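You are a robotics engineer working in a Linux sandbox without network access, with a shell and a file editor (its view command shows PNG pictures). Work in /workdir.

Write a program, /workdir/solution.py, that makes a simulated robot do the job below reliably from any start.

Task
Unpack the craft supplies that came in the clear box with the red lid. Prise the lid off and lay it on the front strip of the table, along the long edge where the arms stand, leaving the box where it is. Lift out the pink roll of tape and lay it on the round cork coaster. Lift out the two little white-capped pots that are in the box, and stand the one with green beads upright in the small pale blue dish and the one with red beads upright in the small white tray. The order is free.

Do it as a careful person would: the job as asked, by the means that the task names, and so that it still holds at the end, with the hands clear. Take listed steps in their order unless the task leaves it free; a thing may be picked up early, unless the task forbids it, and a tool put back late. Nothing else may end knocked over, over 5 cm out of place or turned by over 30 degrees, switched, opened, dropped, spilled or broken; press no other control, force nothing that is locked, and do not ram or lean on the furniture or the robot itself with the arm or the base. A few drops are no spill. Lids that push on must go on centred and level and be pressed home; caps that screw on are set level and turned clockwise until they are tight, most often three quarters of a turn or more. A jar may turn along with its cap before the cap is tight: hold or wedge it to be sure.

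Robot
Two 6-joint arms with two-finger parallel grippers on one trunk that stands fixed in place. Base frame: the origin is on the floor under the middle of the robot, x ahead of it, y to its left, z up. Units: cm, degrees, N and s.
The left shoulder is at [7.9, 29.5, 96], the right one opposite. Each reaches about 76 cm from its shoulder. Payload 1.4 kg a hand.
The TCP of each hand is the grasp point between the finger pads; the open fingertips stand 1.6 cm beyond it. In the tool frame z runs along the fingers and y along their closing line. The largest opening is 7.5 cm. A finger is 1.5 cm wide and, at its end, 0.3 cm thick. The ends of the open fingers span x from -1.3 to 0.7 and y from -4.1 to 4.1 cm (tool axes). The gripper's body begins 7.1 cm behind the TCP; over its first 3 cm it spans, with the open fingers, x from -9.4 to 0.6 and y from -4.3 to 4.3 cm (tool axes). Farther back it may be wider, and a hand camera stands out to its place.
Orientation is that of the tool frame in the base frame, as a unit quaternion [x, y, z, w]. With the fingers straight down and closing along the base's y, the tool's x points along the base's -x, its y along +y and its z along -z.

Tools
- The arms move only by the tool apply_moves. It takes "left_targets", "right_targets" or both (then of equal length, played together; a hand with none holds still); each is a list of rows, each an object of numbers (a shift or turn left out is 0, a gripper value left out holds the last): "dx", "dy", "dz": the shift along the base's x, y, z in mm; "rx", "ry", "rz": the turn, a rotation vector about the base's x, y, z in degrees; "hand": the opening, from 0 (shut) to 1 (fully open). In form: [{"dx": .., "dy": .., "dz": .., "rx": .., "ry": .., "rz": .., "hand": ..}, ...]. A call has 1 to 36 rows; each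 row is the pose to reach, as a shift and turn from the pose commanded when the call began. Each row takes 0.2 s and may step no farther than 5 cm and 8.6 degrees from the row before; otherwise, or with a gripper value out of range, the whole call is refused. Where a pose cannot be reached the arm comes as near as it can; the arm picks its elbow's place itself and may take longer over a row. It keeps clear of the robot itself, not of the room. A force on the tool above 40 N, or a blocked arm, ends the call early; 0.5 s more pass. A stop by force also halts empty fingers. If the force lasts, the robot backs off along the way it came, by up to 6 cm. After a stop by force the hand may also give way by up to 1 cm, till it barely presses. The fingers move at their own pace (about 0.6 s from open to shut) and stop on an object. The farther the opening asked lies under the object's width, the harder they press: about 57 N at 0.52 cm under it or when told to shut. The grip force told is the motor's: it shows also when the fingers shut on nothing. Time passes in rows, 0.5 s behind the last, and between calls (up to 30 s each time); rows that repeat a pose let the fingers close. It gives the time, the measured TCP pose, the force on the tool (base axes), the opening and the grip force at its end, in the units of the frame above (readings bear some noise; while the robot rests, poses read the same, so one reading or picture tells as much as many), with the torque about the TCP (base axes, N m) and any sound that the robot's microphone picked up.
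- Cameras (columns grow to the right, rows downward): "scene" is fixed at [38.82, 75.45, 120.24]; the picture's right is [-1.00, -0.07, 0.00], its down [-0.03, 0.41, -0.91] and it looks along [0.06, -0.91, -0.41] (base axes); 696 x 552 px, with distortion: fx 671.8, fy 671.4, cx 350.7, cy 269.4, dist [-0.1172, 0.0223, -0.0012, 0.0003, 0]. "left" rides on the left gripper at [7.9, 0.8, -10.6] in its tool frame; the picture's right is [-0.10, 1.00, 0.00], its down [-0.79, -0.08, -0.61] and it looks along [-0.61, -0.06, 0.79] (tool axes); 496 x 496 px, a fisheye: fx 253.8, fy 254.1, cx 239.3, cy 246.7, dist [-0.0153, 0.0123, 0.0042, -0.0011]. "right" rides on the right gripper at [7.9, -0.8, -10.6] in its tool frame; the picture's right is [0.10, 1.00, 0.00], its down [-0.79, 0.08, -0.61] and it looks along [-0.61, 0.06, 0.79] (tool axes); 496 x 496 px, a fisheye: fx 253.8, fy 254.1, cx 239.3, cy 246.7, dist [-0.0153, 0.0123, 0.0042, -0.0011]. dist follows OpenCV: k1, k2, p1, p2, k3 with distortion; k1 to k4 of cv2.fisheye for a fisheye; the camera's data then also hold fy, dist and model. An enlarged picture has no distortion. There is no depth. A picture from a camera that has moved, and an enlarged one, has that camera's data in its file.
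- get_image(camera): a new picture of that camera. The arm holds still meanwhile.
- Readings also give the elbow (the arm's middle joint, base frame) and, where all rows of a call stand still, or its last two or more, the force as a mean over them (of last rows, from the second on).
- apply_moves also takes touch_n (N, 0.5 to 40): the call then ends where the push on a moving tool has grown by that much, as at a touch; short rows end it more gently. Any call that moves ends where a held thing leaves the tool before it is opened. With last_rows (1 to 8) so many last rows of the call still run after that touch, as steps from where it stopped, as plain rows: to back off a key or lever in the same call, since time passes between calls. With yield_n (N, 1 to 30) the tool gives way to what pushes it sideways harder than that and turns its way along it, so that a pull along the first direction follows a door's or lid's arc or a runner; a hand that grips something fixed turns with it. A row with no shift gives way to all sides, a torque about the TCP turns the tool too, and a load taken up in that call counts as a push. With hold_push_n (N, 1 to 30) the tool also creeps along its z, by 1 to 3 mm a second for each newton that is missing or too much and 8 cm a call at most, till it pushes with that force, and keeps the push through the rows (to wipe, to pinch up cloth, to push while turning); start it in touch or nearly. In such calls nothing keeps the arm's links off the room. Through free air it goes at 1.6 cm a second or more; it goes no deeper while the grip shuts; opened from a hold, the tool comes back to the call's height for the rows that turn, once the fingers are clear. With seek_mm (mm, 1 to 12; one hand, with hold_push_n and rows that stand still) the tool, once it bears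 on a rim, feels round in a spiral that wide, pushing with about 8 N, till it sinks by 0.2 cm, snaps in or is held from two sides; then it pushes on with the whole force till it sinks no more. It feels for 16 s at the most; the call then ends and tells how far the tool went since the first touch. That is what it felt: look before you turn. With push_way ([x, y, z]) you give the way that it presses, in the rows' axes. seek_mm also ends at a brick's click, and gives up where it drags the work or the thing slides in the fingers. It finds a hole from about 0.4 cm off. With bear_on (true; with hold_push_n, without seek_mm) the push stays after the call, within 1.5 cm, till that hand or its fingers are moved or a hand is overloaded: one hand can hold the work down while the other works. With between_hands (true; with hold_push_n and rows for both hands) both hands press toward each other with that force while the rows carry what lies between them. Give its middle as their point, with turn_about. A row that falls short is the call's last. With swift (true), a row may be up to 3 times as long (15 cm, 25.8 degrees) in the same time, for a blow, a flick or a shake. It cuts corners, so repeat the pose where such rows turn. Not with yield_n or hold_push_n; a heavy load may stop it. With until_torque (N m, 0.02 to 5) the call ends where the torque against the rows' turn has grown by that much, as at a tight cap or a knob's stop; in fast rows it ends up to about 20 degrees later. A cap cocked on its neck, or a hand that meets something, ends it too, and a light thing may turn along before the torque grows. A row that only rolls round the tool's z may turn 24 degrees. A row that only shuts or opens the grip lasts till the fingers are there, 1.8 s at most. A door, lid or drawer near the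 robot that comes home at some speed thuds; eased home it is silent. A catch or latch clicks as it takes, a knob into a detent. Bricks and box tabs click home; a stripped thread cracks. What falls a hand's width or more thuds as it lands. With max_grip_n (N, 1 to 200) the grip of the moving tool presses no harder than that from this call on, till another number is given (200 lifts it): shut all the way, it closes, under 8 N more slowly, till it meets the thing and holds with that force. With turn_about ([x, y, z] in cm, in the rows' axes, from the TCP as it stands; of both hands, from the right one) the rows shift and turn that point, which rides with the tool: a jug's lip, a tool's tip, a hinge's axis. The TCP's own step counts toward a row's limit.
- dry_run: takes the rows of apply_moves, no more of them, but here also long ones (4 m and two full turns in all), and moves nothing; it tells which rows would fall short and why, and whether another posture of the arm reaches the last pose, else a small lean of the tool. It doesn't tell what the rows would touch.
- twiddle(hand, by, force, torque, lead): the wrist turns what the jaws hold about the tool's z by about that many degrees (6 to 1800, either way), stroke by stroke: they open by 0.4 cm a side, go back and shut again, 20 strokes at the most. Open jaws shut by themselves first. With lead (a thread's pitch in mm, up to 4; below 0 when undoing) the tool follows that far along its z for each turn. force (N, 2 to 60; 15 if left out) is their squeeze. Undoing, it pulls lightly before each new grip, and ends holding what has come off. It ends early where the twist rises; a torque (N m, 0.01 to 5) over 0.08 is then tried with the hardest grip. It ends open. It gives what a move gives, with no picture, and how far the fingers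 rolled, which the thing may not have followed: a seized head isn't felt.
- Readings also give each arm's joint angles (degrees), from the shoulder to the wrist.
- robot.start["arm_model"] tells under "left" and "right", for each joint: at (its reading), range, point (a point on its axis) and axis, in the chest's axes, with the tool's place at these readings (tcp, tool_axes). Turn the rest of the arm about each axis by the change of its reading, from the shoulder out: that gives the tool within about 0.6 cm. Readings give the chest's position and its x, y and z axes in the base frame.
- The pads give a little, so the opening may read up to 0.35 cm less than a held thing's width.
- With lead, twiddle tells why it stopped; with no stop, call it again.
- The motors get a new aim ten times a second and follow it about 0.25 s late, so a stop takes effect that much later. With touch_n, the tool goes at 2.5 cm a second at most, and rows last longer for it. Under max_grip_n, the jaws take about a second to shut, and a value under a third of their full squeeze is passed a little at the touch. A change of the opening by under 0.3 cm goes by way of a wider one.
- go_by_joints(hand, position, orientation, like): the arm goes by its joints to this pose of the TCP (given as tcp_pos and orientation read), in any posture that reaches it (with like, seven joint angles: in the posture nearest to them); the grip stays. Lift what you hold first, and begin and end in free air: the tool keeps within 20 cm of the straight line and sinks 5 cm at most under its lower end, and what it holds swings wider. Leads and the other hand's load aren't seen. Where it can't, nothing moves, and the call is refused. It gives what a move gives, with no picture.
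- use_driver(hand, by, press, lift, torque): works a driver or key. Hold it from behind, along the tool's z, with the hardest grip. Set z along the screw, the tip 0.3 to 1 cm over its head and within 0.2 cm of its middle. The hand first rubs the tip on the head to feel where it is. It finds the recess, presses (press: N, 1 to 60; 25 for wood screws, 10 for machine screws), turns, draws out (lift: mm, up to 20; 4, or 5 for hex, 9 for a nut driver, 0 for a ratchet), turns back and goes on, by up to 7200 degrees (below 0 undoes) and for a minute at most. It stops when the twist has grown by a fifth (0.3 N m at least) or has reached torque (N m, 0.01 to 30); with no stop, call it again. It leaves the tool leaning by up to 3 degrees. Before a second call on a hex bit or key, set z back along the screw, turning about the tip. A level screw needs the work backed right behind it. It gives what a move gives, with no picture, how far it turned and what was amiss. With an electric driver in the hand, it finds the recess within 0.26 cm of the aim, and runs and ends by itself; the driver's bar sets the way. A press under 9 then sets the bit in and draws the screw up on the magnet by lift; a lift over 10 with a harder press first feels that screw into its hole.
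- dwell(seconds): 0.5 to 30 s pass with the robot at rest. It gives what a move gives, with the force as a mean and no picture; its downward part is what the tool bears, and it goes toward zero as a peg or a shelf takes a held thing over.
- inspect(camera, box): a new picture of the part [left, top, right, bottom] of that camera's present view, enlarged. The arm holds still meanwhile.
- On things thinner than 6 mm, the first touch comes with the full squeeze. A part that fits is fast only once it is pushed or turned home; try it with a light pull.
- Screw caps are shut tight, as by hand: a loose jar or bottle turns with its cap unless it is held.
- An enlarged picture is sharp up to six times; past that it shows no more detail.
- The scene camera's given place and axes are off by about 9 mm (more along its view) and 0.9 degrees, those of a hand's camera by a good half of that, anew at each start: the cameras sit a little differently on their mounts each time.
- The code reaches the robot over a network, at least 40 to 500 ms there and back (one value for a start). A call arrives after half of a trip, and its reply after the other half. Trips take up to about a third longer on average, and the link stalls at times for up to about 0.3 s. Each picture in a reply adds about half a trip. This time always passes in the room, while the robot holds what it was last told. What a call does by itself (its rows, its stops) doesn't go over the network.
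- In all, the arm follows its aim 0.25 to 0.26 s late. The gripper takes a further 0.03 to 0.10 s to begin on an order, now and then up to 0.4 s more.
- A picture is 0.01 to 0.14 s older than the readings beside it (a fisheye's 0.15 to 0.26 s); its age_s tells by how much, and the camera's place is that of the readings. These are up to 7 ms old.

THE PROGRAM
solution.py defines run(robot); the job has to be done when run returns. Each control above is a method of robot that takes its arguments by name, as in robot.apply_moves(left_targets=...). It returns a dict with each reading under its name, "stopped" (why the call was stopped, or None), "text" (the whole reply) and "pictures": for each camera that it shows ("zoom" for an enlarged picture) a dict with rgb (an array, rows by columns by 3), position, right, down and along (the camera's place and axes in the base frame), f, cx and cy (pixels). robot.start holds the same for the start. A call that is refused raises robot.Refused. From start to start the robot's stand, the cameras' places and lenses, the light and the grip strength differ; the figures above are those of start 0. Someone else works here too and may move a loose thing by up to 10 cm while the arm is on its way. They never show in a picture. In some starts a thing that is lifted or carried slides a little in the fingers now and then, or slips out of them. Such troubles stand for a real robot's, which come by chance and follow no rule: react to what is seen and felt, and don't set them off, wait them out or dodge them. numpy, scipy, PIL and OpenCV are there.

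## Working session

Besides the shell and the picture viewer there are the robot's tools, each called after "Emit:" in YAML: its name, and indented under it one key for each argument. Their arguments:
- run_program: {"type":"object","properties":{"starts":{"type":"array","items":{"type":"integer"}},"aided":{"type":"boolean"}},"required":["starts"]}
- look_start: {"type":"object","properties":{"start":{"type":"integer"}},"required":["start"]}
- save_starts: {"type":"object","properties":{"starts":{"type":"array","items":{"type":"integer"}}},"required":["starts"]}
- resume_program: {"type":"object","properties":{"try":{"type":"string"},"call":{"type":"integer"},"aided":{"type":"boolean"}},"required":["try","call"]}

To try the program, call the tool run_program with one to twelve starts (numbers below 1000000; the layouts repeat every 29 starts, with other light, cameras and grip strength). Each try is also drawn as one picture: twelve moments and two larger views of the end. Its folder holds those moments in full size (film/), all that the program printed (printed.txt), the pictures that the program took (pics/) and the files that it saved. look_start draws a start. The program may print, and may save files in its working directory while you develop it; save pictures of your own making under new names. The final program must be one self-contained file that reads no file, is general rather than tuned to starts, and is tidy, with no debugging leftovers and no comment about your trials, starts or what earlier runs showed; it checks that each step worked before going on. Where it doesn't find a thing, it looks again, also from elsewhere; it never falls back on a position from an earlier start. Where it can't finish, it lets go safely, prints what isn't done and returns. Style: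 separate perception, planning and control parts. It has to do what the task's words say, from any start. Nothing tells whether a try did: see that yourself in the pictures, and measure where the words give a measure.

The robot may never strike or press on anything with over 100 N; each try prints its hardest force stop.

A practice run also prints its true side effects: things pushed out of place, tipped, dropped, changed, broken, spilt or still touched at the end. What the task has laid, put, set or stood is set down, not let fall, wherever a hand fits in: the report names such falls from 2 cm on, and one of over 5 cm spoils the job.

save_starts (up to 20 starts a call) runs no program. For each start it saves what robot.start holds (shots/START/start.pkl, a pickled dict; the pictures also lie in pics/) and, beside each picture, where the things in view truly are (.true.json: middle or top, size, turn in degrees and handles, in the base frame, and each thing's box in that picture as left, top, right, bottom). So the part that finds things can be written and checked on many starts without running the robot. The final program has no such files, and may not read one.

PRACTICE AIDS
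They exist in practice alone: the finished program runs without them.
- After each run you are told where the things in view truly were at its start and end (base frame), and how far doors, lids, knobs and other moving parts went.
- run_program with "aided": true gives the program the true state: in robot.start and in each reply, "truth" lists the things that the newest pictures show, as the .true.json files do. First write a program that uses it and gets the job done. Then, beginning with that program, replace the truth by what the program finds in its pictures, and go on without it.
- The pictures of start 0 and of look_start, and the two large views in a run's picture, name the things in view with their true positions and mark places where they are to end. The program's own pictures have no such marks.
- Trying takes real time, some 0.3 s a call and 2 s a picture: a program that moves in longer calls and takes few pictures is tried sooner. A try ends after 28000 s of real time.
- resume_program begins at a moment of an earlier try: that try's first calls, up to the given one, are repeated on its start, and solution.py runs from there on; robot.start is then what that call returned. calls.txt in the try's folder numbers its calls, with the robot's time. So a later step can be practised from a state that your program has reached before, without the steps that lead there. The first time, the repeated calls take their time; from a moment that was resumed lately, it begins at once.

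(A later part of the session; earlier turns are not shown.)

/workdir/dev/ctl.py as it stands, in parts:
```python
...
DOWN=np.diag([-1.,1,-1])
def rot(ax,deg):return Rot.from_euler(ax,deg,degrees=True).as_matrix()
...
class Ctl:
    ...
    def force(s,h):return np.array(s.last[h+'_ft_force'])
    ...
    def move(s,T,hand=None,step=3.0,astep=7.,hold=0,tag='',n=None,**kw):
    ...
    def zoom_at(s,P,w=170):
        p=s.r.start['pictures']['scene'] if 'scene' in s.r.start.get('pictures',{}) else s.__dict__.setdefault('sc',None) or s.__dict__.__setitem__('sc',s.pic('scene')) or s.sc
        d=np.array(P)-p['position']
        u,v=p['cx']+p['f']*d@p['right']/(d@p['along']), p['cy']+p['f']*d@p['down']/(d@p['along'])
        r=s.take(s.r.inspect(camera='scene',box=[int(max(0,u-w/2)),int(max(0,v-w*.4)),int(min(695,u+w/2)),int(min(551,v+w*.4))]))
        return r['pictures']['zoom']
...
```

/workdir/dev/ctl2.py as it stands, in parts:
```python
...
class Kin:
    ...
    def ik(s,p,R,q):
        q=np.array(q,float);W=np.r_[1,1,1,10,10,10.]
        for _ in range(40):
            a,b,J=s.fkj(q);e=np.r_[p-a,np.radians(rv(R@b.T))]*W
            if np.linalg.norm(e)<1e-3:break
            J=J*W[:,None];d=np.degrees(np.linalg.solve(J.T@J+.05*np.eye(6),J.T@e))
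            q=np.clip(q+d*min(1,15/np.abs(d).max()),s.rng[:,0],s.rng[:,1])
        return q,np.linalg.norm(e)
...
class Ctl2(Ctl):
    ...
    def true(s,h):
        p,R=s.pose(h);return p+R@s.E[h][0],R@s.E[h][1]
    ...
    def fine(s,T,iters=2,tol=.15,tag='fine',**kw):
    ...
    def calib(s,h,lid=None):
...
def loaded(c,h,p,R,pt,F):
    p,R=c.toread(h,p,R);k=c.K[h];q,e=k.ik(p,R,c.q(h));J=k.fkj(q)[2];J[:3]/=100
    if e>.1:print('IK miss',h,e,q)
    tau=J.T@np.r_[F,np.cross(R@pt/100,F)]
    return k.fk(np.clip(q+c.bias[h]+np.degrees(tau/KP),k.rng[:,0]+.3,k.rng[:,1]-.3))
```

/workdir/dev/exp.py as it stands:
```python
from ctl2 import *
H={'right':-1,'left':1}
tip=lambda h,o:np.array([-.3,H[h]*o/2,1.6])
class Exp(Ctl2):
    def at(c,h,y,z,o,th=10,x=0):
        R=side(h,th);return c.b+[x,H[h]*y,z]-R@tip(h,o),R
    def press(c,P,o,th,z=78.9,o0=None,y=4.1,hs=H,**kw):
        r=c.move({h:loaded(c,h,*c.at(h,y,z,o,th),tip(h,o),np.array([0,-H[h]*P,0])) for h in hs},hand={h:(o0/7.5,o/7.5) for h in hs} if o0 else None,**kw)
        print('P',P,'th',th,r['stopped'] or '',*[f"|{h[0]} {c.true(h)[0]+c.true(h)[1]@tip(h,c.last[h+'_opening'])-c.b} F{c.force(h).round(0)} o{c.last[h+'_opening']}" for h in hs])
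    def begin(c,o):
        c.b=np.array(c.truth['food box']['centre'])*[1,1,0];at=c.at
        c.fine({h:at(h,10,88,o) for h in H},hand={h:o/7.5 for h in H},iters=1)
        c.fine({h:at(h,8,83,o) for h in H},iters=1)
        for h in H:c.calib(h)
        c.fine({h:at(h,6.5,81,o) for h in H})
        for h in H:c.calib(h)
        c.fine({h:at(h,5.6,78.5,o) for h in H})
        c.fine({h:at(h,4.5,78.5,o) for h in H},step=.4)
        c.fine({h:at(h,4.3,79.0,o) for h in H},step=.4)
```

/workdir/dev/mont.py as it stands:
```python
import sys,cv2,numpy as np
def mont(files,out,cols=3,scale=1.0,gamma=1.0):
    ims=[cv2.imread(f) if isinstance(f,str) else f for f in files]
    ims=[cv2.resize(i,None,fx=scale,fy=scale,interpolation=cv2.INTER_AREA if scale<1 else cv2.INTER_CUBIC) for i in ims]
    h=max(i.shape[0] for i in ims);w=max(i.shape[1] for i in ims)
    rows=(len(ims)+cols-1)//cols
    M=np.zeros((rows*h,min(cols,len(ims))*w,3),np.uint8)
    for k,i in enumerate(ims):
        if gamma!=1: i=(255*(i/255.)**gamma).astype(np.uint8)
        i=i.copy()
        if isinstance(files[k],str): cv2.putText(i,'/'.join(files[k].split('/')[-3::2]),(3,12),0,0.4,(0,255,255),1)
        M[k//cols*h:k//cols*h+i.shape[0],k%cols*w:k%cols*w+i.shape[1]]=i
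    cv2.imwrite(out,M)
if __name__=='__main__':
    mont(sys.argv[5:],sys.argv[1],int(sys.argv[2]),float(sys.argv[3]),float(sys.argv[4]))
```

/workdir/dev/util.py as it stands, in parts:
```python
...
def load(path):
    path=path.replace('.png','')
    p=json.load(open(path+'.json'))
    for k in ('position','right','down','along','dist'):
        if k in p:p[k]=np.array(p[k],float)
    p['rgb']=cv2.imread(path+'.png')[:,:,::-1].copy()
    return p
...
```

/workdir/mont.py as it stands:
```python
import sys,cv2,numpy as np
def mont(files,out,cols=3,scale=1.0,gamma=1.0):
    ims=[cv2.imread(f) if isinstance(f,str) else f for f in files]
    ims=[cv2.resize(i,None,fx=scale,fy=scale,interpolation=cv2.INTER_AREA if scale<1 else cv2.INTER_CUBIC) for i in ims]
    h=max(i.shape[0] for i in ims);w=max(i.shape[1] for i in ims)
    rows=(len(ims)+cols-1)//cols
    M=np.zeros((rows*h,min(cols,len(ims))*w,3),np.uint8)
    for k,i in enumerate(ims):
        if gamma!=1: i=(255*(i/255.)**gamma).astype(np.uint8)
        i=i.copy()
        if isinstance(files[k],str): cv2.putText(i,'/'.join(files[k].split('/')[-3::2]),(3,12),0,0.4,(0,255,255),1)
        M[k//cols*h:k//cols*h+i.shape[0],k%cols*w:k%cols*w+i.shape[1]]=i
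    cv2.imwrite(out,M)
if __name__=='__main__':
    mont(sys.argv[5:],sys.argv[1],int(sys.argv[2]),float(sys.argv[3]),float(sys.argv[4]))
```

Emit:
run_program:
  starts: [21]
  aided: true

```text
start 21: the program ran to its end; ended at 35 s after 33 calls; force stops 0; side effects: kit box/cap is still touched; picture: runs/012_start21/film.png
truly, at the start (base frame, cm): food box middle [41.0, -3.0, 77.0], turned 0.0 degrees; roll of washi tape middle [36.5, -3.0, 75.1], turned -90.0 degrees; round cork coaster middle [53.0, -15.0, 74.2], turned -90.0 degrees; pot of green drills middle [41.2, -3.0, 76.6], turned -90.0 degrees; small glazed dish middle [55.2, -2.8, 74.8], turned -90.0 degrees; pot of red drills middle [45.8, -3.0, 76.6], turned -90.0 degrees; white drill tray middle [57.0, 8.5, 74.5], turned -96.0 degrees; lid middle [41.0, -3.0, 79.9], turned 0.0 degrees; pink drill pen middle [52.0, 7.5, 74.6], turned -87.0 degrees; lid of the clear wax pot middle [54.8, 19.0, 75.4], turned -90.0 degrees; piece of pink wax middle [54.8, 19.0, 74.8], turned -40.0 degrees; clear wax pot middle [54.8, 19.0, 74.7], turned -90.0 degrees; lid of the clear wax pot middle [56.5, 23.5, 75.4], turned -90.0 degrees; piece of pink wax middle [56.5, 23.5, 74.8], turned -65.0 degrees; clear wax pot middle [56.5, 23.5, 74.7], turned -90.0 degrees; blue drill pen middle [53.5, -35.0, 74.6], turned -102.0 degrees
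truly, at the end (base frame, cm): food box middle [41.2, -3.2, 77.0], turned 1.0 degrees; roll of washi tape middle [36.7, -3.2, 75.1], turned -89.0 degrees; round cork coaster middle [53.0, -15.0, 74.2], turned -90.0 degrees; pot of green drills middle [41.4, -3.2, 76.6], turned -89.0 degrees; small glazed dish middle [55.2, -2.8, 74.8], turned -90.0 degrees; pot of red drills middle [46.0, -3.1, 76.6], turned -89.0 degrees; white drill tray middle [57.0, 8.5, 74.5], turned -96.0 degrees; lid middle [41.1, -3.1, 81.9], turned 1.0 degrees; lid of the pot of green drills middle [41.4, -3.2, 78.7], turned -89.0 degrees; lid of the pot of red drills middle [46.0, -3.1, 78.7], turned -89.0 degrees; multi-placer of the pink drill pen middle [52.3, 1.5, 74.4], turned -87.0 degrees; pink drill pen middle [52.0, 7.5, 74.6], turned -87.0 degrees; lid of the clear wax pot middle [54.8, 19.0, 75.4], turned -90.0 degrees; piece of pink wax middle [54.8, 19.0, 74.8], turned -40.0 degrees; clear wax pot middle [54.8, 19.0, 74.7], turned -90.0 degrees; lid of the clear wax pot middle [56.5, 23.5, 75.4], turned -90.0 degrees
P 23 th 10  |r [-0.15 -3.94 78.96] F[ -4. -21.   2.] o4.64 |l [ 0.02  3.91 79.12] F[-3. 24.  1.] o4.64
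P 23 th 22  |r [-0.   -3.67 79.01] F[ -1. -21.   1.] o4.64 |l [ 0.35  3.78 78.99] F[-2. 21. -1.] o4.64
   TXT ['heard: pop']
P 23 th 34  |r [ 0.16 -3.56 78.94] F[ -6. -19.   2.] o4.67 |l [ 0.73  3.61 78.94] F[ 0. 20.  0.] o4.67
   TRUTH [('food box', [41.3, -3.0, 77.0], -1.0, 0), ('lid', [41.3, -3.0, 80.1], 0.0, 1)]
P 0 th 34  |r [ 0.44 -4.24 78.87] F[-4. -1.  2.] o4.62 |l [ 0.51  4.22 78.6 ] F[ 2. -0. -0.] o4.62
   TRUTH [('food box', [41.2, -3.0, 77.0], 1.0, 0), ('lid', [41.2, -3.0, 80.1], 0.0, 0)]
P 6 th 40  |r [-0.07 -5.21 80.15] F[ 3. -6.  0.] o0.0 |l [ 0.07  4.96 80.37] F[-2.  6.  2.] o0.0
   TRUTH [('food box', [41.2, -3.2, 77.0], 1.0, 0), ('lid', [41.3, -3.2, 80.1], 1.0, 0)]
P 6 th 40  |r [-0.12 -5.18 80.34] F[ 2. -5. -3.] o0.0 |l [ 0.02  5.02 80.51] F[ 0.  5. -0.] o0.0
   TRUTH [('food box', [41.2, -3.2, 77.0], 1.0, 0), ('lid', [41.2, -3.2, 80.2], 1.0, 0)]
P 6 th 40  |r [-0.23 -5.18 81.3 ] F[-0. -4. -2.] o0.0 |l [-0.01  5.02 81.23] F[-0.  4.  1.] o0.0
   TRUTH [('food box', [41.2, -3.2, 77.0], 1.0, 0), ('lid', [41.2, -3.1, 81.0], 1.0, 2)]
P 6 th 40  |r [-0.3  -5.18 82.05] F[-0. -4. -3.] o0.0 |l [-0.04  5.02 82.23] F[ 0.  5. -4.] o0.0
   TRUTH [('food box', [41.2, -3.2, 77.0], 1.0, 0), ('lid', [41.1, -3.1, 81.9], 1.0, 1)]
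```

```bash
cd /workdir; ls runs/012_start21/pics/*.png; python3 mont.py /tmp/m.png 3 0.9 0.7 $(ls runs/012_start21/pics/*.png | tail -1) runs/012_start21/pics/000_left.png runs/012_start21/pics/000_right.png runs/012_start21/pics/003_right.png runs/012_start21/pics/007_right.png $(ls runs/012_start21/pics/*right.png | tail -1)
```

```text
runs/012_start21/pics/000_left.png
runs/012_start21/pics/000_right.png
runs/012_start21/pics/000_scene.png
runs/012_start21/pics/003_right.png
runs/012_start21/pics/004_left.png
runs/012_start21/pics/007_right.png
runs/012_start21/pics/008_left.png
runs/012_start21/pics/019_right.png
runs/012_start21/pics/024_right.png
runs/012_start21/pics/025_right.png
runs/012_start21/pics/026_left.png
runs/012_start21/pics/031_right.png
runs/012_start21/pics/033_right.png
runs/012_start21/pics/035_right.png
runs/012_start21/pics/038_right.png
runs/012_start21/pics/039_zoom.png
```

View /tmp/m.png

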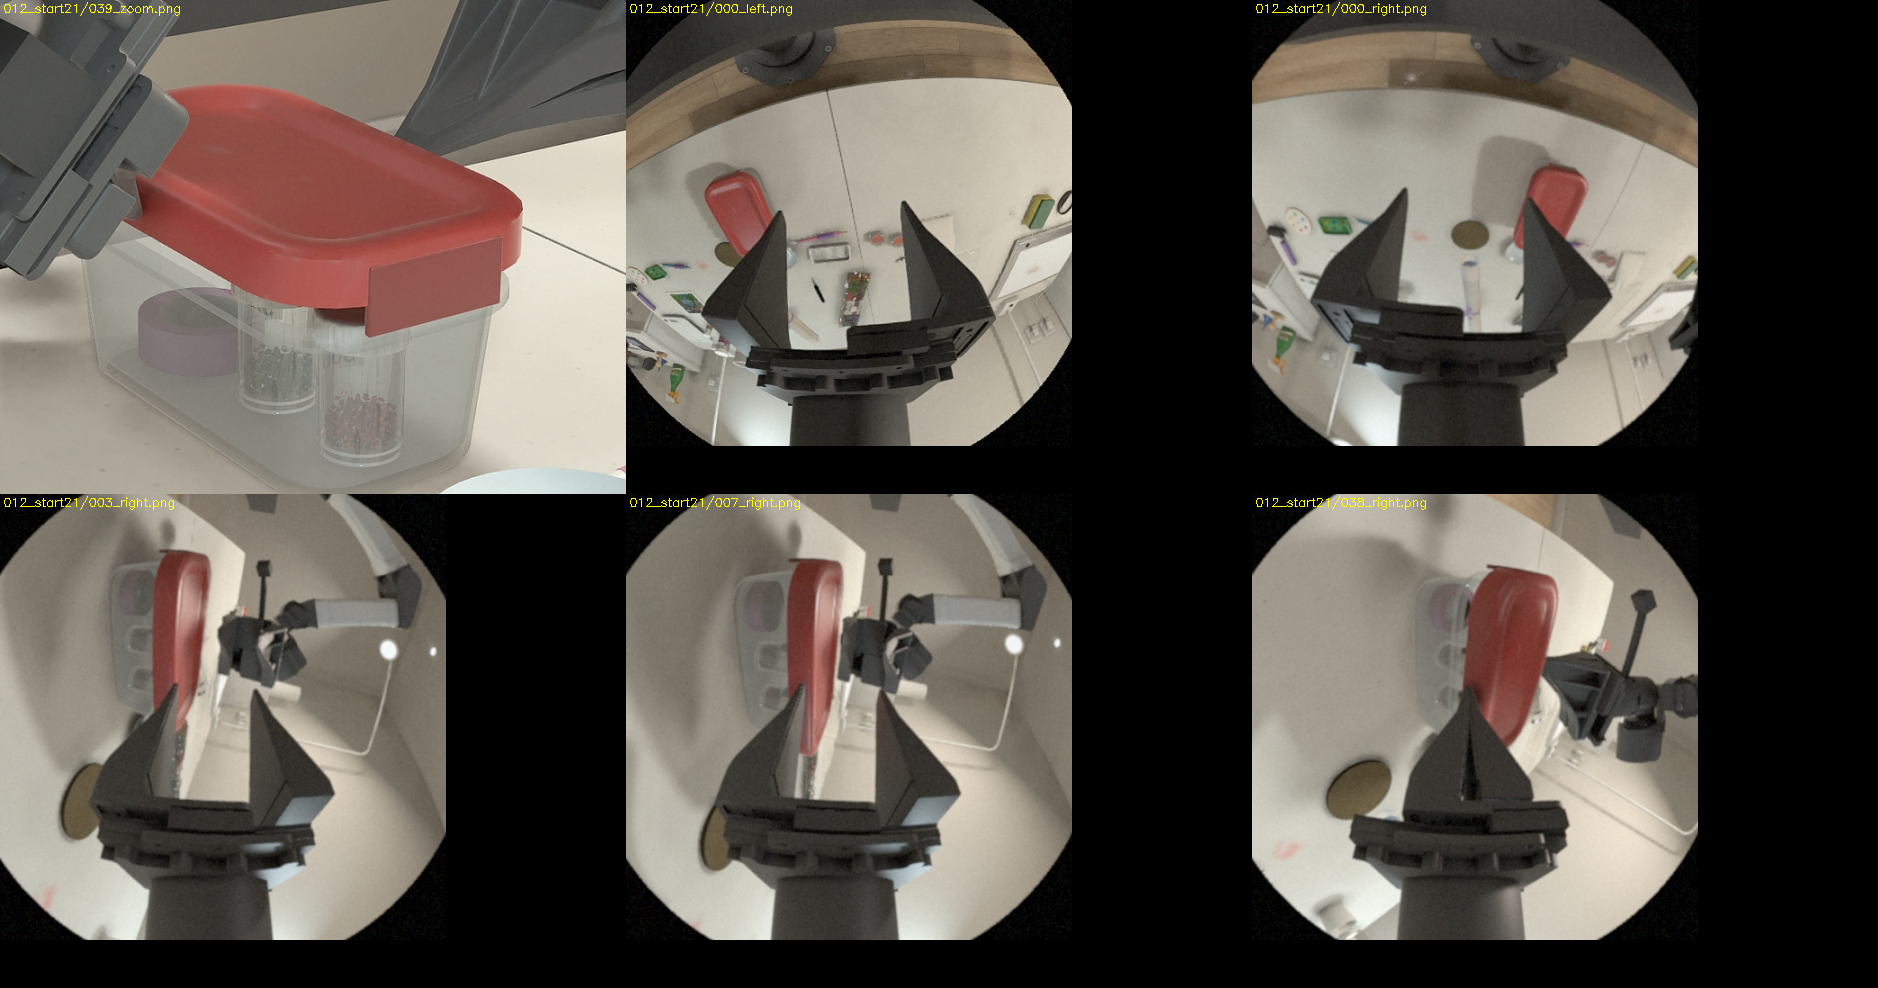

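```bash
cd /workdir; cat > solution.py <<'E'
import sys;sys.path.insert(0,'/workdir/dev')
from exp import *
def run(robot):
    c=Exp(robot,False);h='right'
    b=np.array(c.truth['food box']['centre'])*[1,1,0]
    R=DOWN;t=np.array([-.3,0,1.6])
    c.fine({h:(b+[0,0,85]-R@t,R)},hand={h:0})
    c.calib(h)
    for y in (-4.5,-4,-3.6,-3.2,-2.8,0):
        c.fine({h:(b+[0,y,81.8]-R@t,R)})
        c.move({h:loaded(c,h,b+[0,y,79.5]-R@t,R,t,np.array([0,0,-5.]))},step=.4,hold=1)
        p,Q=c.true(h);print(y,p+Q@t-b,c.force(h))
        c.fine({h:(b+[0,y,81.8]-R@t,R)},iters=1)
    c.pic(h);c.tr()
E
```

```text
(no output)
```

Emit:
run_program:
  starts: [21]
  aided: true

```text
start 21: the program ran to its end; ended at 36 s after 28 calls; force stops 0; side effects: none; picture: runs/013_start21/film.png
truly, at the start (base frame, cm): food box middle [41.0, -3.0, 77.0], turned 0.0 degrees; roll of washi tape middle [36.5, -3.0, 75.1], turned -90.0 degrees; round cork coaster middle [53.0, -15.0, 74.2], turned -90.0 degrees; pot of green drills middle [41.2, -3.0, 76.6], turned -90.0 degrees; small glazed dish middle [55.2, -2.8, 74.8], turned -90.0 degrees; pot of red drills middle [45.8, -3.0, 76.6], turned -90.0 degrees; white drill tray middle [57.0, 8.5, 74.5], turned -96.0 degrees; lid middle [41.0, -3.0, 79.9], turned 0.0 degrees; pink drill pen middle [52.0, 7.5, 74.6], turned -87.0 degrees; lid of the clear wax pot middle [54.8, 19.0, 75.4], turned -90.0 degrees; piece of pink wax middle [54.8, 19.0, 74.8], turned -40.0 degrees; clear wax pot middle [54.8, 19.0, 74.7], turned -90.0 degrees; lid of the clear wax pot middle [56.5, 23.5, 75.4], turned -90.0 degrees; piece of pink wax middle [56.5, 23.5, 74.8], turned -65.0 degrees; clear wax pot middle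 [56.5, 23.5, 74.7], turned -90.0 degrees; blue drill pen middle [53.5, -35.0, 74.6], turned -102.0 degrees
truly, at the end (base frame, cm): food box middle [41.0, -3.0, 77.0], turned 0.0 degrees; roll of washi tape middle [36.5, -3.0, 75.1], turned -90.0 degrees; round cork coaster middle [53.0, -15.0, 74.2], turned -90.0 degrees; pot of green drills middle [41.2, -3.0, 76.6], turned -90.0 degrees; small glazed dish middle [55.2, -2.8, 74.8], turned -90.0 degrees; pot of red drills middle [45.8, -3.0, 76.6], turned -90.0 degrees; white drill tray middle [57.0, 8.5, 74.5], turned -96.0 degrees; lid middle [41.0, -3.0, 79.9], turned 0.0 degrees; pink drill pen middle [52.0, 7.5, 74.6], turned -87.0 degrees; lid of the clear wax pot middle [54.8, 19.0, 75.4], turned -90.0 degrees; piece of pink wax middle [54.8, 19.0, 74.8], turned -40.0 degrees; clear wax pot middle [54.8, 19.0, 74.7], turned -90.0 degrees; lid of the clear wax pot middle [56.5, 23.5, 75.4], turned -90.0 degrees; piece of pink wax middle [56.5, 23.5, 74.8], turned -65.0 degrees; clear wax pot middle [56.5, 23.5, 74.7], turned -90.0 degrees; black pointed tweezers middle [70.7, 2.0, 74.0], turned -90.0 degrees
truly, parts that move: upper arm of the tweezers turns from 0 (shut) to 3 (open) degrees: -0 at the start, -0 to -0 on the way, -0 at the end
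-4.5 [ 0.06 -4.48 80.8 ] [ 3.4  0.3 11.4]
-4 [ 0.02 -3.92 80.8 ] [ 0.6 -0.2 10.1]
-3.6 [-0.16 -3.69 80.81] [ 4.5  2.4 11. ]
-3.2 [ 0.18 -3.08 80.48] [1.7 0.9 7.7]
-2.8 [ 0.09 -2.78 80.49] [2.2 0.9 8.4]
0 [ 0.21  0.08 80.5 ] [3.2 2.  9.9]
   TRUTH [('food box', [41.0, -3.0, 77.0], 0.0, 0), ('lid', [41.0, -3.0, 79.9], 0.0, 0)]
```

```bash
cd /workdir; sed -n 15,24p runs/012_start21/calls.txt; cat > solution.py <<'E'
import sys;sys.path.insert(0,'/workdir/dev')
from exp import *
def run(robot):
    c=Exp(robot,False);h='right';c.pic('scene');c.tr()
    L=np.array(c.truth['lid']['centre']);b=L*[1,1,0]
    c.rel({'left':[0,8,8],'right':[0,-3,5]})
    c.rel({'left':[-5,15,8]})
    R=DOWN;t=np.array([-.3,0,1.6]);o=2.4
    c.fine({h:(b+[0,-4.3,85]-R@t,R)},hand={h:o/7.5})
    c.calib(h,L)
    y=-4.2
    c.fine({h:(b+[0,y,81.8]-R@t,R)})
    c.fine({h:(b+[0,y,80.3]-R@t,R)},step=.4,iters=1)
    p,Q=c.true(h);print(y,p+Q@t-b,c.force(h))
    c.move({},hand={h:0},hold=3);c.pic(h);c.tr()
    p,Q=c.true(h);print(y,p+Q@t-b,c.force(h),c.last[h+'_opening'])
    c.fine({h:(b+[0,y,83.5]-R@t,R)},step=.4,iters=1);c.pic(h);c.tr();print(c.last[h+'_opening'])
    c.zoom_at(b+[0,0,80],170)
    c.fine({h:(b+[0,y-14,83.5]-R@t,R)},step=1.5,iters=1);c.pic(h);c.tr();print(c.last[h+'_opening'])
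    R=rot('z',90)@DOWN
    c.fine({h:(b+[-2.5,-20,78]-R@t,R)},step=1.5,iters=1);c.pic(h);c.tr();print(c.last[h+'_opening'])
    c.fine({h:(b+[-2.5,-20,75.2]-R@t,R)},step=.5,iters=1);c.pic(h);c.tr();print(c.last[h+'_opening'])
    c.move({},hand={h:o/7.5},hold=2)
    c.rel({h:[0,0,8]});c.pic(h);c.tr()
E
```

```text
15 18.3 s apply_moves
16 18.4 s get_image
17 20.3 s apply_moves
18 21.9 s apply_moves
19 23.3 s apply_moves
20 23.4 s get_image
21 23.6 s get_image
22 23.8 s get_image
23 26.0 s apply_moves
24 26.9 s apply_moves
```

Emit:
resume_program:
  try: "runs/012_start21"
  call: 20
  aided: true

```text
start 21: the program ran to its end; ended at 50 s after 24 calls; force stops 0; side effects: none; picture: runs/014_start21/film.png
truly, at the start (base frame, cm): food box middle [41.0, -3.0, 77.0], turned 0.0 degrees; roll of washi tape middle [36.5, -3.0, 75.1], turned -90.0 degrees; round cork coaster middle [53.0, -15.0, 74.2], turned -90.0 degrees; pot of green drills middle [41.2, -3.0, 76.6], turned -90.0 degrees; small glazed dish middle [55.2, -2.8, 74.8], turned -90.0 degrees; pot of red drills middle [45.8, -3.0, 76.6], turned -90.0 degrees; white drill tray middle [57.0, 8.5, 74.5], turned -96.0 degrees; lid middle [41.0, -3.0, 79.9], turned 0.0 degrees; pink drill pen middle [52.0, 7.5, 74.6], turned -87.0 degrees; lid of the clear wax pot middle [54.8, 19.0, 75.4], turned -90.0 degrees; piece of pink wax middle [54.8, 19.0, 74.8], turned -40.0 degrees; clear wax pot middle [54.8, 19.0, 74.7], turned -90.0 degrees; lid of the clear wax pot middle [56.5, 23.5, 75.4], turned -90.0 degrees; piece of pink wax middle [56.5, 23.5, 74.8], turned -65.0 degrees; clear wax pot middle [56.5, 23.5, 74.7], turned -90.0 degrees; blue drill pen middle [53.5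, -35.0, 74.6], turned -102.0 degrees
truly, at the end (base frame, cm): food box middle [41.0, -3.1, 77.0], turned 0.0 degrees; roll of washi tape middle [36.5, -3.2, 75.1], turned -90.0 degrees; round cork coaster middle [53.0, -15.0, 74.2], turned -90.0 degrees; pot of green drills middle [41.2, -3.2, 76.6], turned -90.0 degrees; small glazed dish middle [55.2, -2.8, 74.8], turned -90.0 degrees; pot of red drills middle [45.8, -3.1, 76.6], turned -90.0 degrees; white drill tray middle [57.0, 8.5, 74.5], turned -96.0 degrees; lid middle [33.9, -23.6, 75.3], turned 89.0 degrees; blue drill pen middle [53.5, -35.0, 74.6], turned -102.0 degrees; lid of the pot of green drills middle [41.2, -3.2, 78.7], turned -90.0 degrees; lid of the pot of red drills middle [45.8, -3.1, 78.7], turned -90.0 degrees; multi-placer of the blue drill pen middle [52.2, -40.9, 74.4], turned -102.0 degrees; green drill tray middle [55.0, -47.0, 74.5], turned -82.0 degrees; lid of the clear wax pot middle [54.8, 19.0, 75.4], turned -90.0 degrees; lid of the clear wax pot middle [56.5, 23.5, 75.4], turned -90.0 degrees; piece of pink wax middle [54.8, 19.0, 74.8], turned -40.0 degrees
   TRUTH [('food box', [41.2, -3.0, 77.0], 1.0, 0), ('lid', [41.2, -3.0, 80.1], 0.0, 0)]
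   TXT ['left hand out of reach, approached as far as the arm can: row 6 (row 6: joint 4 at its end (1 is at the shoulder); short by 1.1 cm and 0.0 degrees)']
-4.2 [ 0.11 -4.24 80.78] [1.4 1.5 4.3]
   TRUTH [('food box', [41.2, -3.0, 77.0], 1.0, 0), ('lid', [41.2, -2.9, 80.0], 0.0, 0)]
-4.2 [ 0.1  -4.13 80.82] [-2.2 -0.1  4.2] 1.08
   TRUTH [('food box', [41.0, -3.1, 77.0], 0.0, 0), ('lid', [41.0, -3.2, 81.9], 0.0, 1)]
1.08
   TRUTH [('food box', [41.0, -3.1, 77.0], 0.0, 0), ('lid', [41.0, -16.9, 82.6], 0.0, 1)]
1.08
   TRUTH [('food box', [41.0, -3.1, 77.0], 0.0, 0), ('lid', [34.6, -23.3, 77.7], 90.0, 3)]
1.08
   TRUTH [('food box', [41.0, -3.1, 77.0], 0.0, 0), ('lid', [34.3, -23.6, 75.4], 90.0, 4)]
1.08
   TRUTH [('food box', [41.0, -3.1, 77.0], 0.0, 0), ('lid', [33.9, -23.6, 75.3], 89.0, 3)]
```

```bash
cd /workdir; ls runs/014_start21/pics/*.png | tr '\n' ' '; python3 mont.py /tmp/m.png 3 0.9 0.7 $(ls runs/014_start21/pics/*zoom.png) $(ls runs/014_start21/pics/*right.png | tail -7| sed -n '1p;2p;3p;6p;7p')
```

```text
runs/014_start21/pics/025_right.png runs/014_start21/pics/026_scene.png runs/014_start21/pics/032_right.png runs/014_start21/pics/038_right.png runs/014_start21/pics/040_right.png runs/014_start21/pics/041_scene.png runs/014_start21/pics/042_zoom.png runs/014_start21/pics/044_right.png runs/014_start21/pics/047_right.png runs/014_start21/pics/049_right.png runs/014_start21/pics/053_right.png 
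```

View /tmp/m.png

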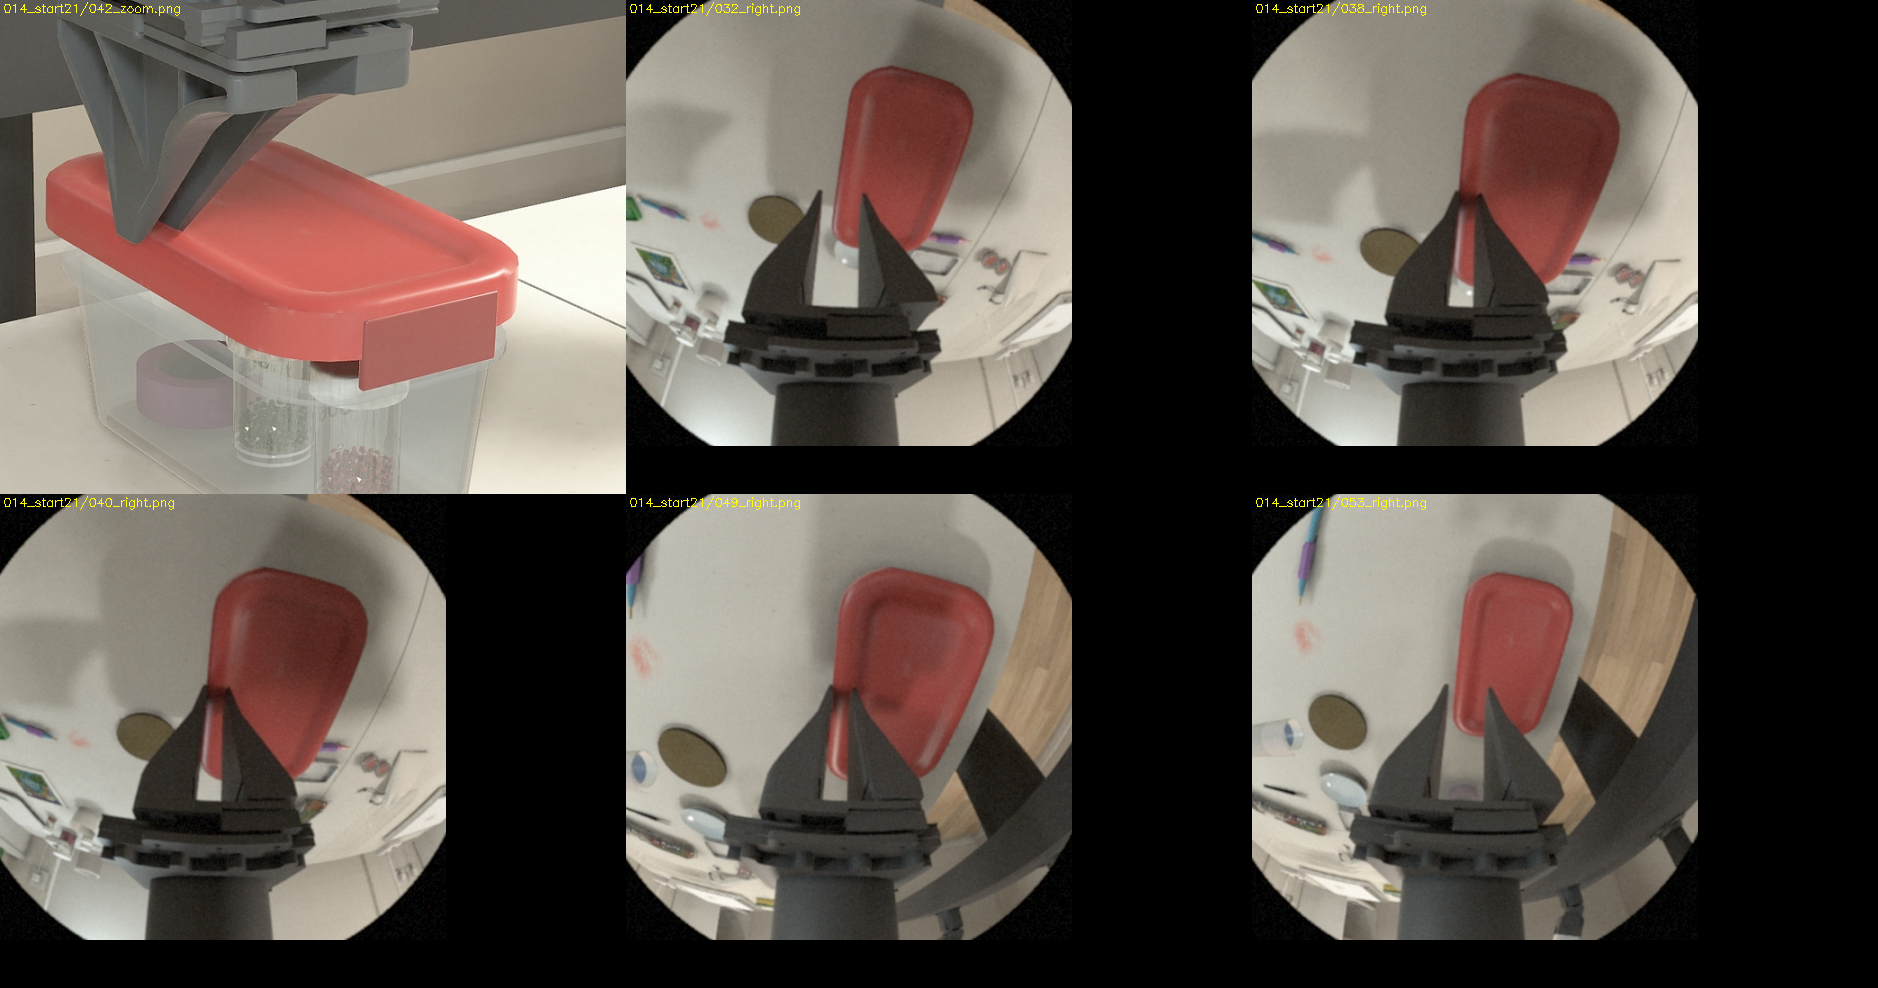

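```bash
cd /workdir; cat > /tmp/r.py <<'E'
import sys;sys.path.insert(0,'dev')
from ctl2 import *
am=pickle.load(open('shots/0/start.pkl','rb'))['arm_model']
K={h:Kin(am[h]) for h in ('left','right')}
print(K['left'].rng.T, K['left'].pt, K['left'].ax)
import glob,json
L={}
for s in range(29):
    st=pickle.load(open(f'shots/{s}/start.pkl','rb'))
    for f in glob.glob(f'shots/{s}/pics/*.true.json'):
        for t in json.load(open(f))['things']:
            if t['name']=='food box':L.setdefault(tuple(t['centre'][:2]),set()).add(s)
print(L)
def mintilt(h,p,yaw=0):
    for t in range(0,60,2):
        R=rot('z',yaw)@rot('y',-t)@DOWN
        q,e=K[h].ik(np.array(p,float),R,K[h].at)
        if e<.05 and (np.minimum(q-K[h].rng[:,0],K[h].rng[:,1]-q)>2).all():return t
for b in L:
  for nm,d in dict(tape=(-4.5,0),green=(.2,0),red=(4.8,0),coaster=(12,-12),dish=(14.2,.2),tray=(16,11.5)).items():
    print(b,nm,[(h[0],[mintilt(h,[b[0]+d[0],b[1]+d[1],z]) for z in (78,82,86,90,95)]) for h in K])
E
python3 /tmp/r.py
```

```text
[[-148.  -88.    2.  -88.    2. -118.]
 [ 173.  118.  175.   88.  178.  118.]] [[  6.    30.    91.91]
 [  7.92  29.45  96.  ]
 [ 13.46  27.89 121.77]
 [ 37.73  21.03 122.25]
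 [ 41.55  19.95 114.86]
 [ 37.77  21.04 111.32]] [[ 0.    0.   -1.  ]
 [ 0.27  0.96  0.  ]
 [ 0.27  0.96  0.  ]
 [ 0.27  0.96  0.  ]
 [ 0.96 -0.27  0.  ]
 [-0.   -0.    1.  ]]
{(46.0, 7.0): {0, 6, 12, 18, 24}, (36.0, -3.0): {1, 7, 13, 19, 25}, (46.0, 2.0): {2, 8, 14, 20, 26}, (41.0, -3.0): {3, 9, 15, 21, 27}, (36.0, 2.0): {4, 10, 16, 22, 28}, (41.0, 2.0): {17, 11, 5, 23}}
(46.0, 7.0) tape [('l', [0, 0, 0, 0, 2]), ('r', [4, 6, 10, 16, 22])]
(46.0, 7.0) green [('l', [0, 0, 0, 2, 10]), ('r', [16, 18, 20, 24, 32])]
(46.0, 7.0) red [('l', [4, 6, 8, 12, 18]), ('r', [26, 28, 30, 34, 40])]
(46.0, 7.0) coaster [('l', [38, 40, 42, 44, 50]), ('r', [22, 24, 26, 30, 34])]
(46.0, 7.0) dish [('l', [26, 26, 30, 32, 36]), ('r', [48, 50, 52, 54, 58])]
(46.0, 7.0) tray [('l', [20, 22, 24, 28, 32]), ('r', [None, None, None, None, None])]
(36.0, -3.0) tape [('l', [0, 0, 0, 0, 0]), ('r', [0, 0, 0, 0, 0])]
(36.0, -3.0) green [('l', [0, 0, 0, 0, 6]), ('r', [0, 0, 0, 0, 0])]
(36.0, -3.0) red [('l', [0, 0, 0, 6, 14]), ('r', [0, 0, 0, 0, 4])]
(36.0, -3.0) coaster [('l', [40, 42, 46, 48, 54]), ('r', [0, 0, 0, 0, 6])]
(36.0, -3.0) dish [('l', [16, 18, 22, 24, 30]), ('r', [8, 10, 12, 16, 22])]
(36.0, -3.0) tray [('l', [4, 6, 10, 12, 18]), ('r', [32, 34, 36, 40, 46])]
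(46.0, 2.0) tape [('l', [0, 0, 0, 0, 8]), ('r', [0, 0, 0, 6, 12])]
(46.0, 2.0) green [('l', [0, 2, 4, 8, 14]), ('r', [6, 8, 10, 14, 22])]
(46.0, 2.0) red [('l', [10, 12, 14, 18, 24]), ('r', [16, 18, 20, 24, 30])]
(46.0, 2.0) coaster [('l', [50, 50, 52, 56, None]), ('r', [18, 18, 22, 24, 30])]
(46.0, 2.0) dish [('l', [32, 32, 36, 38, 42]), ('r', [38, 40, 42, 44, 50])]
(46.0, 2.0) tray [('l', [24, 26, 28, 30, 34]), ('r', [None, None, None, None, None])]
(41.0, -3.0) tape [('l', [0, 0, 0, 0, 6]), ('r', [0, 0, 0, 0, 0])]
(41.0, -3.0) green [('l', [0, 0, 2, 6, 14]), ('r', [0, 0, 0, 0, 6])]
(41.0, -3.0) red [('l', [6, 8, 12, 16, 22]), ('r', [0, 0, 2, 6, 14])]
(41.0, -3.0) coaster [('l', [52, 52, 54, 58, None]), ('r', [2, 4, 6, 10, 14])]
(41.0, -3.0) dish [('l', [28, 30, 32, 36, 40]), ('r', [20, 20, 24, 26, 32])]
(41.0, -3.0) tray [('l', [16, 18, 20, 24, 28]), ('r', [44, 44, 46, 50, 54])]
(36.0, 2.0) tape [('l', [0, 0, 0, 0, 0]), ('r', [0, 0, 0, 0, 0])]
(36.0, 2.0) green [('l', [0, 0, 0, 0, 0]), ('r', [0, 0, 0, 0, 4])]
(36.0, 2.0) red [('l', [0, 0, 0, 0, 6]), ('r', [0, 0, 0, 4, 12])]
(36.0, 2.0) coaster [('l', [26, 28, 32, 36, 42]), ('r', [0, 0, 0, 4, 10])]
(36.0, 2.0) dish [('l', [8, 10, 12, 16, 22]), ('r', [16, 18, 20, 24, 30])]
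(36.0, 2.0) tray [('l', [0, 2, 4, 8, 14]), ('r', [44, 46, 48, 52, 56])]
(41.0, 2.0) tape [('l', [0, 0, 0, 0, 0]), ('r', [0, 0, 0, 0, 4])]
(41.0, 2.0) green [('l', [0, 0, 0, 0, 6]), ('r', [0, 0, 0, 4, 12])]
(41.0, 2.0) red [('l', [0, 0, 4, 8, 14]), ('r', [4, 6, 10, 14, 20])]
(41.0, 2.0) coaster [('l', [38, 40, 42, 46, 50]), ('r', [6, 8, 10, 14, 20])]
(41.0, 2.0) dish [('l', [20, 22, 24, 28, 32]), ('r', [26, 28, 30, 34, 40])]
(41.0, 2.0) tray [('l', [12, 14, 16, 20, 24]), ('r', [56, 58, None, None, None])]
```

```bash
cd /workdir; tail -3 runs/014_start21/calls.txt; cat > solution.py <<'E'
import sys;sys.path.insert(0,'/workdir/dev')
from exp import *
def run(robot):
    c=Exp(robot,False);c.pic('scene');c.tr()
    T=lambda n:np.array(c.truth[n]['centre'])*[1,1,0]
    b=T('food box');t=np.array([-.3,0,1.6])
    c.fine({'right':(np.array([30,-28,95]),DOWN)},iters=1)
    h='left'
    def go(p,R,**kw):return c.fine({h:(p-R@t,R)},**kw)
    R=rot('y',-25)@DOWN
    go(b+[-4,0,90],R,hand={h:1},iters=1);c.calib(h,np.array(c.truth['lid']['centre'])) if 0 else c.pic(h)
    go(b+[14,5,92],rot('z',-20)@rot('y',-35)@DOWN,iters=1);c.pic(h)
    for nm,dst,z in (('pot of green drills','small glazed dish',74.5),('pot of red drills','white drill tray',74.3)):
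        P=T(nm);D=T(dst)
        go(P+[0,0,86],R,hand={h:4/7.5});c.pic(h)
        go(P+[0,0,81],R);c.pic(h)
        go(P+[0,0,76.9],R,step=1);c.pic(h);print(c.force(h));c.tr('food box',nm)
        c.move({},hand={h:0},hold=3,max_grip_n=15);c.pic(h);c.tr('food box',nm);print(c.last[h+'_opening'])
        go(P+[0,0,84],R,step=1,iters=1);c.pic(h);c.tr('food box',nm)
        d=D-[6,30,0];Q=rot('z',np.degrees(np.arctan2(d[1],d[0])))@R
        go(D+[0,0,84],Q,iters=1);c.pic(h)
        go(D+[0,0,79.5],Q);c.pic(h)
        go(D+[0,0,z+2.2],Q,step=.6,iters=1);c.pic(h);print(c.force(h));c.tr(nm,dst)
        c.move({},hand={h:4.5/7.5},hold=2)
        go(D+[0,0,84],Q,iters=1);c.pic(h);c.tr(nm,dst)
    h='right'
    c.fine({'left':(np.array([35,25,95]),DOWN)},iters=1)
    P=T('roll of washi tape');R=rot('y',-12)@DOWN
    go(P+[0,0,86],R,hand={h:5.2/7.5});c.pic(h)
    go(P+[0,0,81],R);c.pic(h)
    for z in (78,77,76,75.2):
        go(P+[0,0,z],R,step=.5,iters=1);c.pic(h);print(z,c.true(h)[0]+c.true(h)[1]@t-b,c.force(h));c.tr('food box')
    c.zoom_at(b+[0,0,80],170)
E
```

```text
42 48.8 s apply_moves
43 50.0 s apply_moves
44 50.1 s get_image
```

Emit:
resume_program:
  try: "runs/014_start21"
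  call: 44
  aided: true

```text
start 21: the program ran to its end; ended at 114 s after 67 calls; force stops 0; side effects: kit box is still touched; picture: runs/015_start21/film.png
truly, at the start (base frame, cm): food box middle [41.0, -3.0, 77.0], turned 0.0 degrees; roll of washi tape middle [36.5, -3.0, 75.1], turned -90.0 degrees; round cork coaster middle [53.0, -15.0, 74.2], turned -90.0 degrees; pot of green drills middle [41.2, -3.0, 76.6], turned -90.0 degrees; small glazed dish middle [55.2, -2.8, 74.8], turned -90.0 degrees; pot of red drills middle [45.8, -3.0, 76.6], turned -90.0 degrees; white drill tray middle [57.0, 8.5, 74.5], turned -96.0 degrees; lid middle [41.0, -3.0, 79.9], turned 0.0 degrees; pink drill pen middle [52.0, 7.5, 74.6], turned -87.0 degrees; lid of the clear wax pot middle [54.8, 19.0, 75.4], turned -90.0 degrees; piece of pink wax middle [54.8, 19.0, 74.8], turned -40.0 degrees; clear wax pot middle [54.8, 19.0, 74.7], turned -90.0 degrees; lid of the clear wax pot middle [56.5, 23.5, 75.4], turned -90.0 degrees; piece of pink wax middle [56.5, 23.5, 74.8], turned -65.0 degrees; clear wax pot middle [56.5, 23.5, 74.7], turned -90.0 degrees; blue drill pen middle [53.5, -35.0, 74.6], turned -102.0 degrees
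truly, at the end (base frame, cm): food box middle [40.9, -3.1, 77.0], turned 0.0 degrees; roll of washi tape middle [36.4, -3.1, 75.1], turned -90.0 degrees; round cork coaster middle [53.0, -15.0, 74.2], turned -90.0 degrees; pot of green drills middle [55.2, -2.7, 76.6], turned -121.0 degrees; small glazed dish middle [55.2, -2.8, 74.8], turned -90.0 degrees; pot of red drills middle [57.0, 8.5, 76.5], turned -111.0 degrees; white drill tray middle [57.0, 8.5, 74.5], turned -96.0 degrees; multi-placer of the pink drill pen middle [52.3, 1.5, 74.4], turned -87.0 degrees; lid of the pot of green drills middle [55.2, -2.7, 78.7], turned -121.0 degrees; pink drill pen middle [52.0, 7.5, 74.6], turned -87.0 degrees; lid middle [33.9, -23.6, 75.3], turned 89.0 degrees; lid of the pot of red drills middle [57.0, 8.5, 78.6], turned -111.0 degrees; lid of the clear wax pot middle [54.8, 19.0, 75.4], turned -90.0 degrees; piece of pink wax middle [54.8, 19.0, 74.8], turned -40.0 degrees; clear wax pot middle [54.8, 19.0, 74.7], turned -90.0 degrees; lid of the clear wax pot middle [56.5, 23.5, 75.4], turned -90.0 degrees
truly, parts that move: upper arm of the tweezers turns from 0 (shut) to 3 (open) degrees: -0 at the start, -0 to -0 on the way, -0 at the end
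   TRUTH [('food box', [41.0, -3.1, 77.0], 0.0, 0), ('lid', [33.9, -23.6, 75.3], 89.0, 3)]
[ 0.6 -0.6  0.9]
   TRUTH [('food box', [41.0, -3.1, 77.0], 0.0, 0), ('pot of green drills', [41.2, -3.1, 76.6], -90.0, 0)]
   TRUTH [('food box', [41.0, -3.1, 77.0], 0.0, 0), ('pot of green drills', [41.3, -2.8, 76.7], -89.0, 1)]
3.0
   TRUTH [('food box', [41.0, -3.1, 77.0], 0.0, 0), ('pot of green drills', [41.1, -2.6, 83.3], -88.0, 1)]
[-8.6  6.9  0.5]
   TRUTH [('pot of green drills', [55.3, -2.4, 76.9], -121.0, 2), ('small glazed dish', [55.2, -2.8, 74.8], -90.0, 0)]
   TRUTH [('pot of green drills', [55.2, -2.7, 76.6], -121.0, 0), ('small glazed dish', [55.2, -2.8, 74.8], -90.0, 0)]
[ 0.   0.8 -0.5]
   TRUTH [('food box', [41.0, -3.1, 77.0], 0.0, 0), ('pot of red drills', [45.8, -3.1, 76.6], -90.0, 0)]
   TRUTH [('food box', [41.0, -3.1, 77.0], 0.0, 0), ('pot of red drills', [45.8, -2.9, 76.7], -89.0, 0)]
3.05
   TRUTH [('food box', [41.0, -3.1, 77.0], 0.0, 0), ('pot of red drills', [45.6, -2.6, 83.0], -89.0, 1)]
[-0.5  1.1  1.7]
   TRUTH [('pot of red drills', [57.0, 8.6, 76.6], -111.0, 2), ('white drill tray', [57.0, 8.5, 74.5], -96.0, 0)]
   TRUTH [('pot of red drills', [57.0, 8.5, 76.5], -111.0, 0), ('white drill tray', [57.0, 8.5, 74.5], -96.0, 0)]
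78 [-4.52 -0.19 78.1 ] [-0.2  0.9  1.5]
   TRUTH [('food box', [41.0, -3.1, 77.0], 0.0, 0)]
77 [-4.39 -0.01 77.19] [-0.7  0.1  1.4]
   TRUTH [('food box', [41.0, -3.1, 77.0], 0.0, 0)]
76 [-4.19  0.04 76.83] [1.6 2.3 4.6]
   TRUTH [('food box', [40.9, -3.1, 77.0], 0.0, 0)]
75.2 [-4.06  0.24 76.53] [-0.4 -1.  10.2]
   TRUTH [('food box', [40.9, -3.1, 77.0], 0.0, 0)]
```

```bash
cd /workdir; python3 mont.py /tmp/m.png 4 1.0 0.8 $(ls runs/015_start21/pics/*left.png | sed -n '1,5p;7,12p;17p'); python3 mont.py /tmp/m2.png 3 1.0 0.8 $(ls runs/015_start21/pics/*right.png | tail -6 | sed -n '1p;2p;6p')  runs/015_start21/pics/*zoom.png
```

```text
(no output)
```

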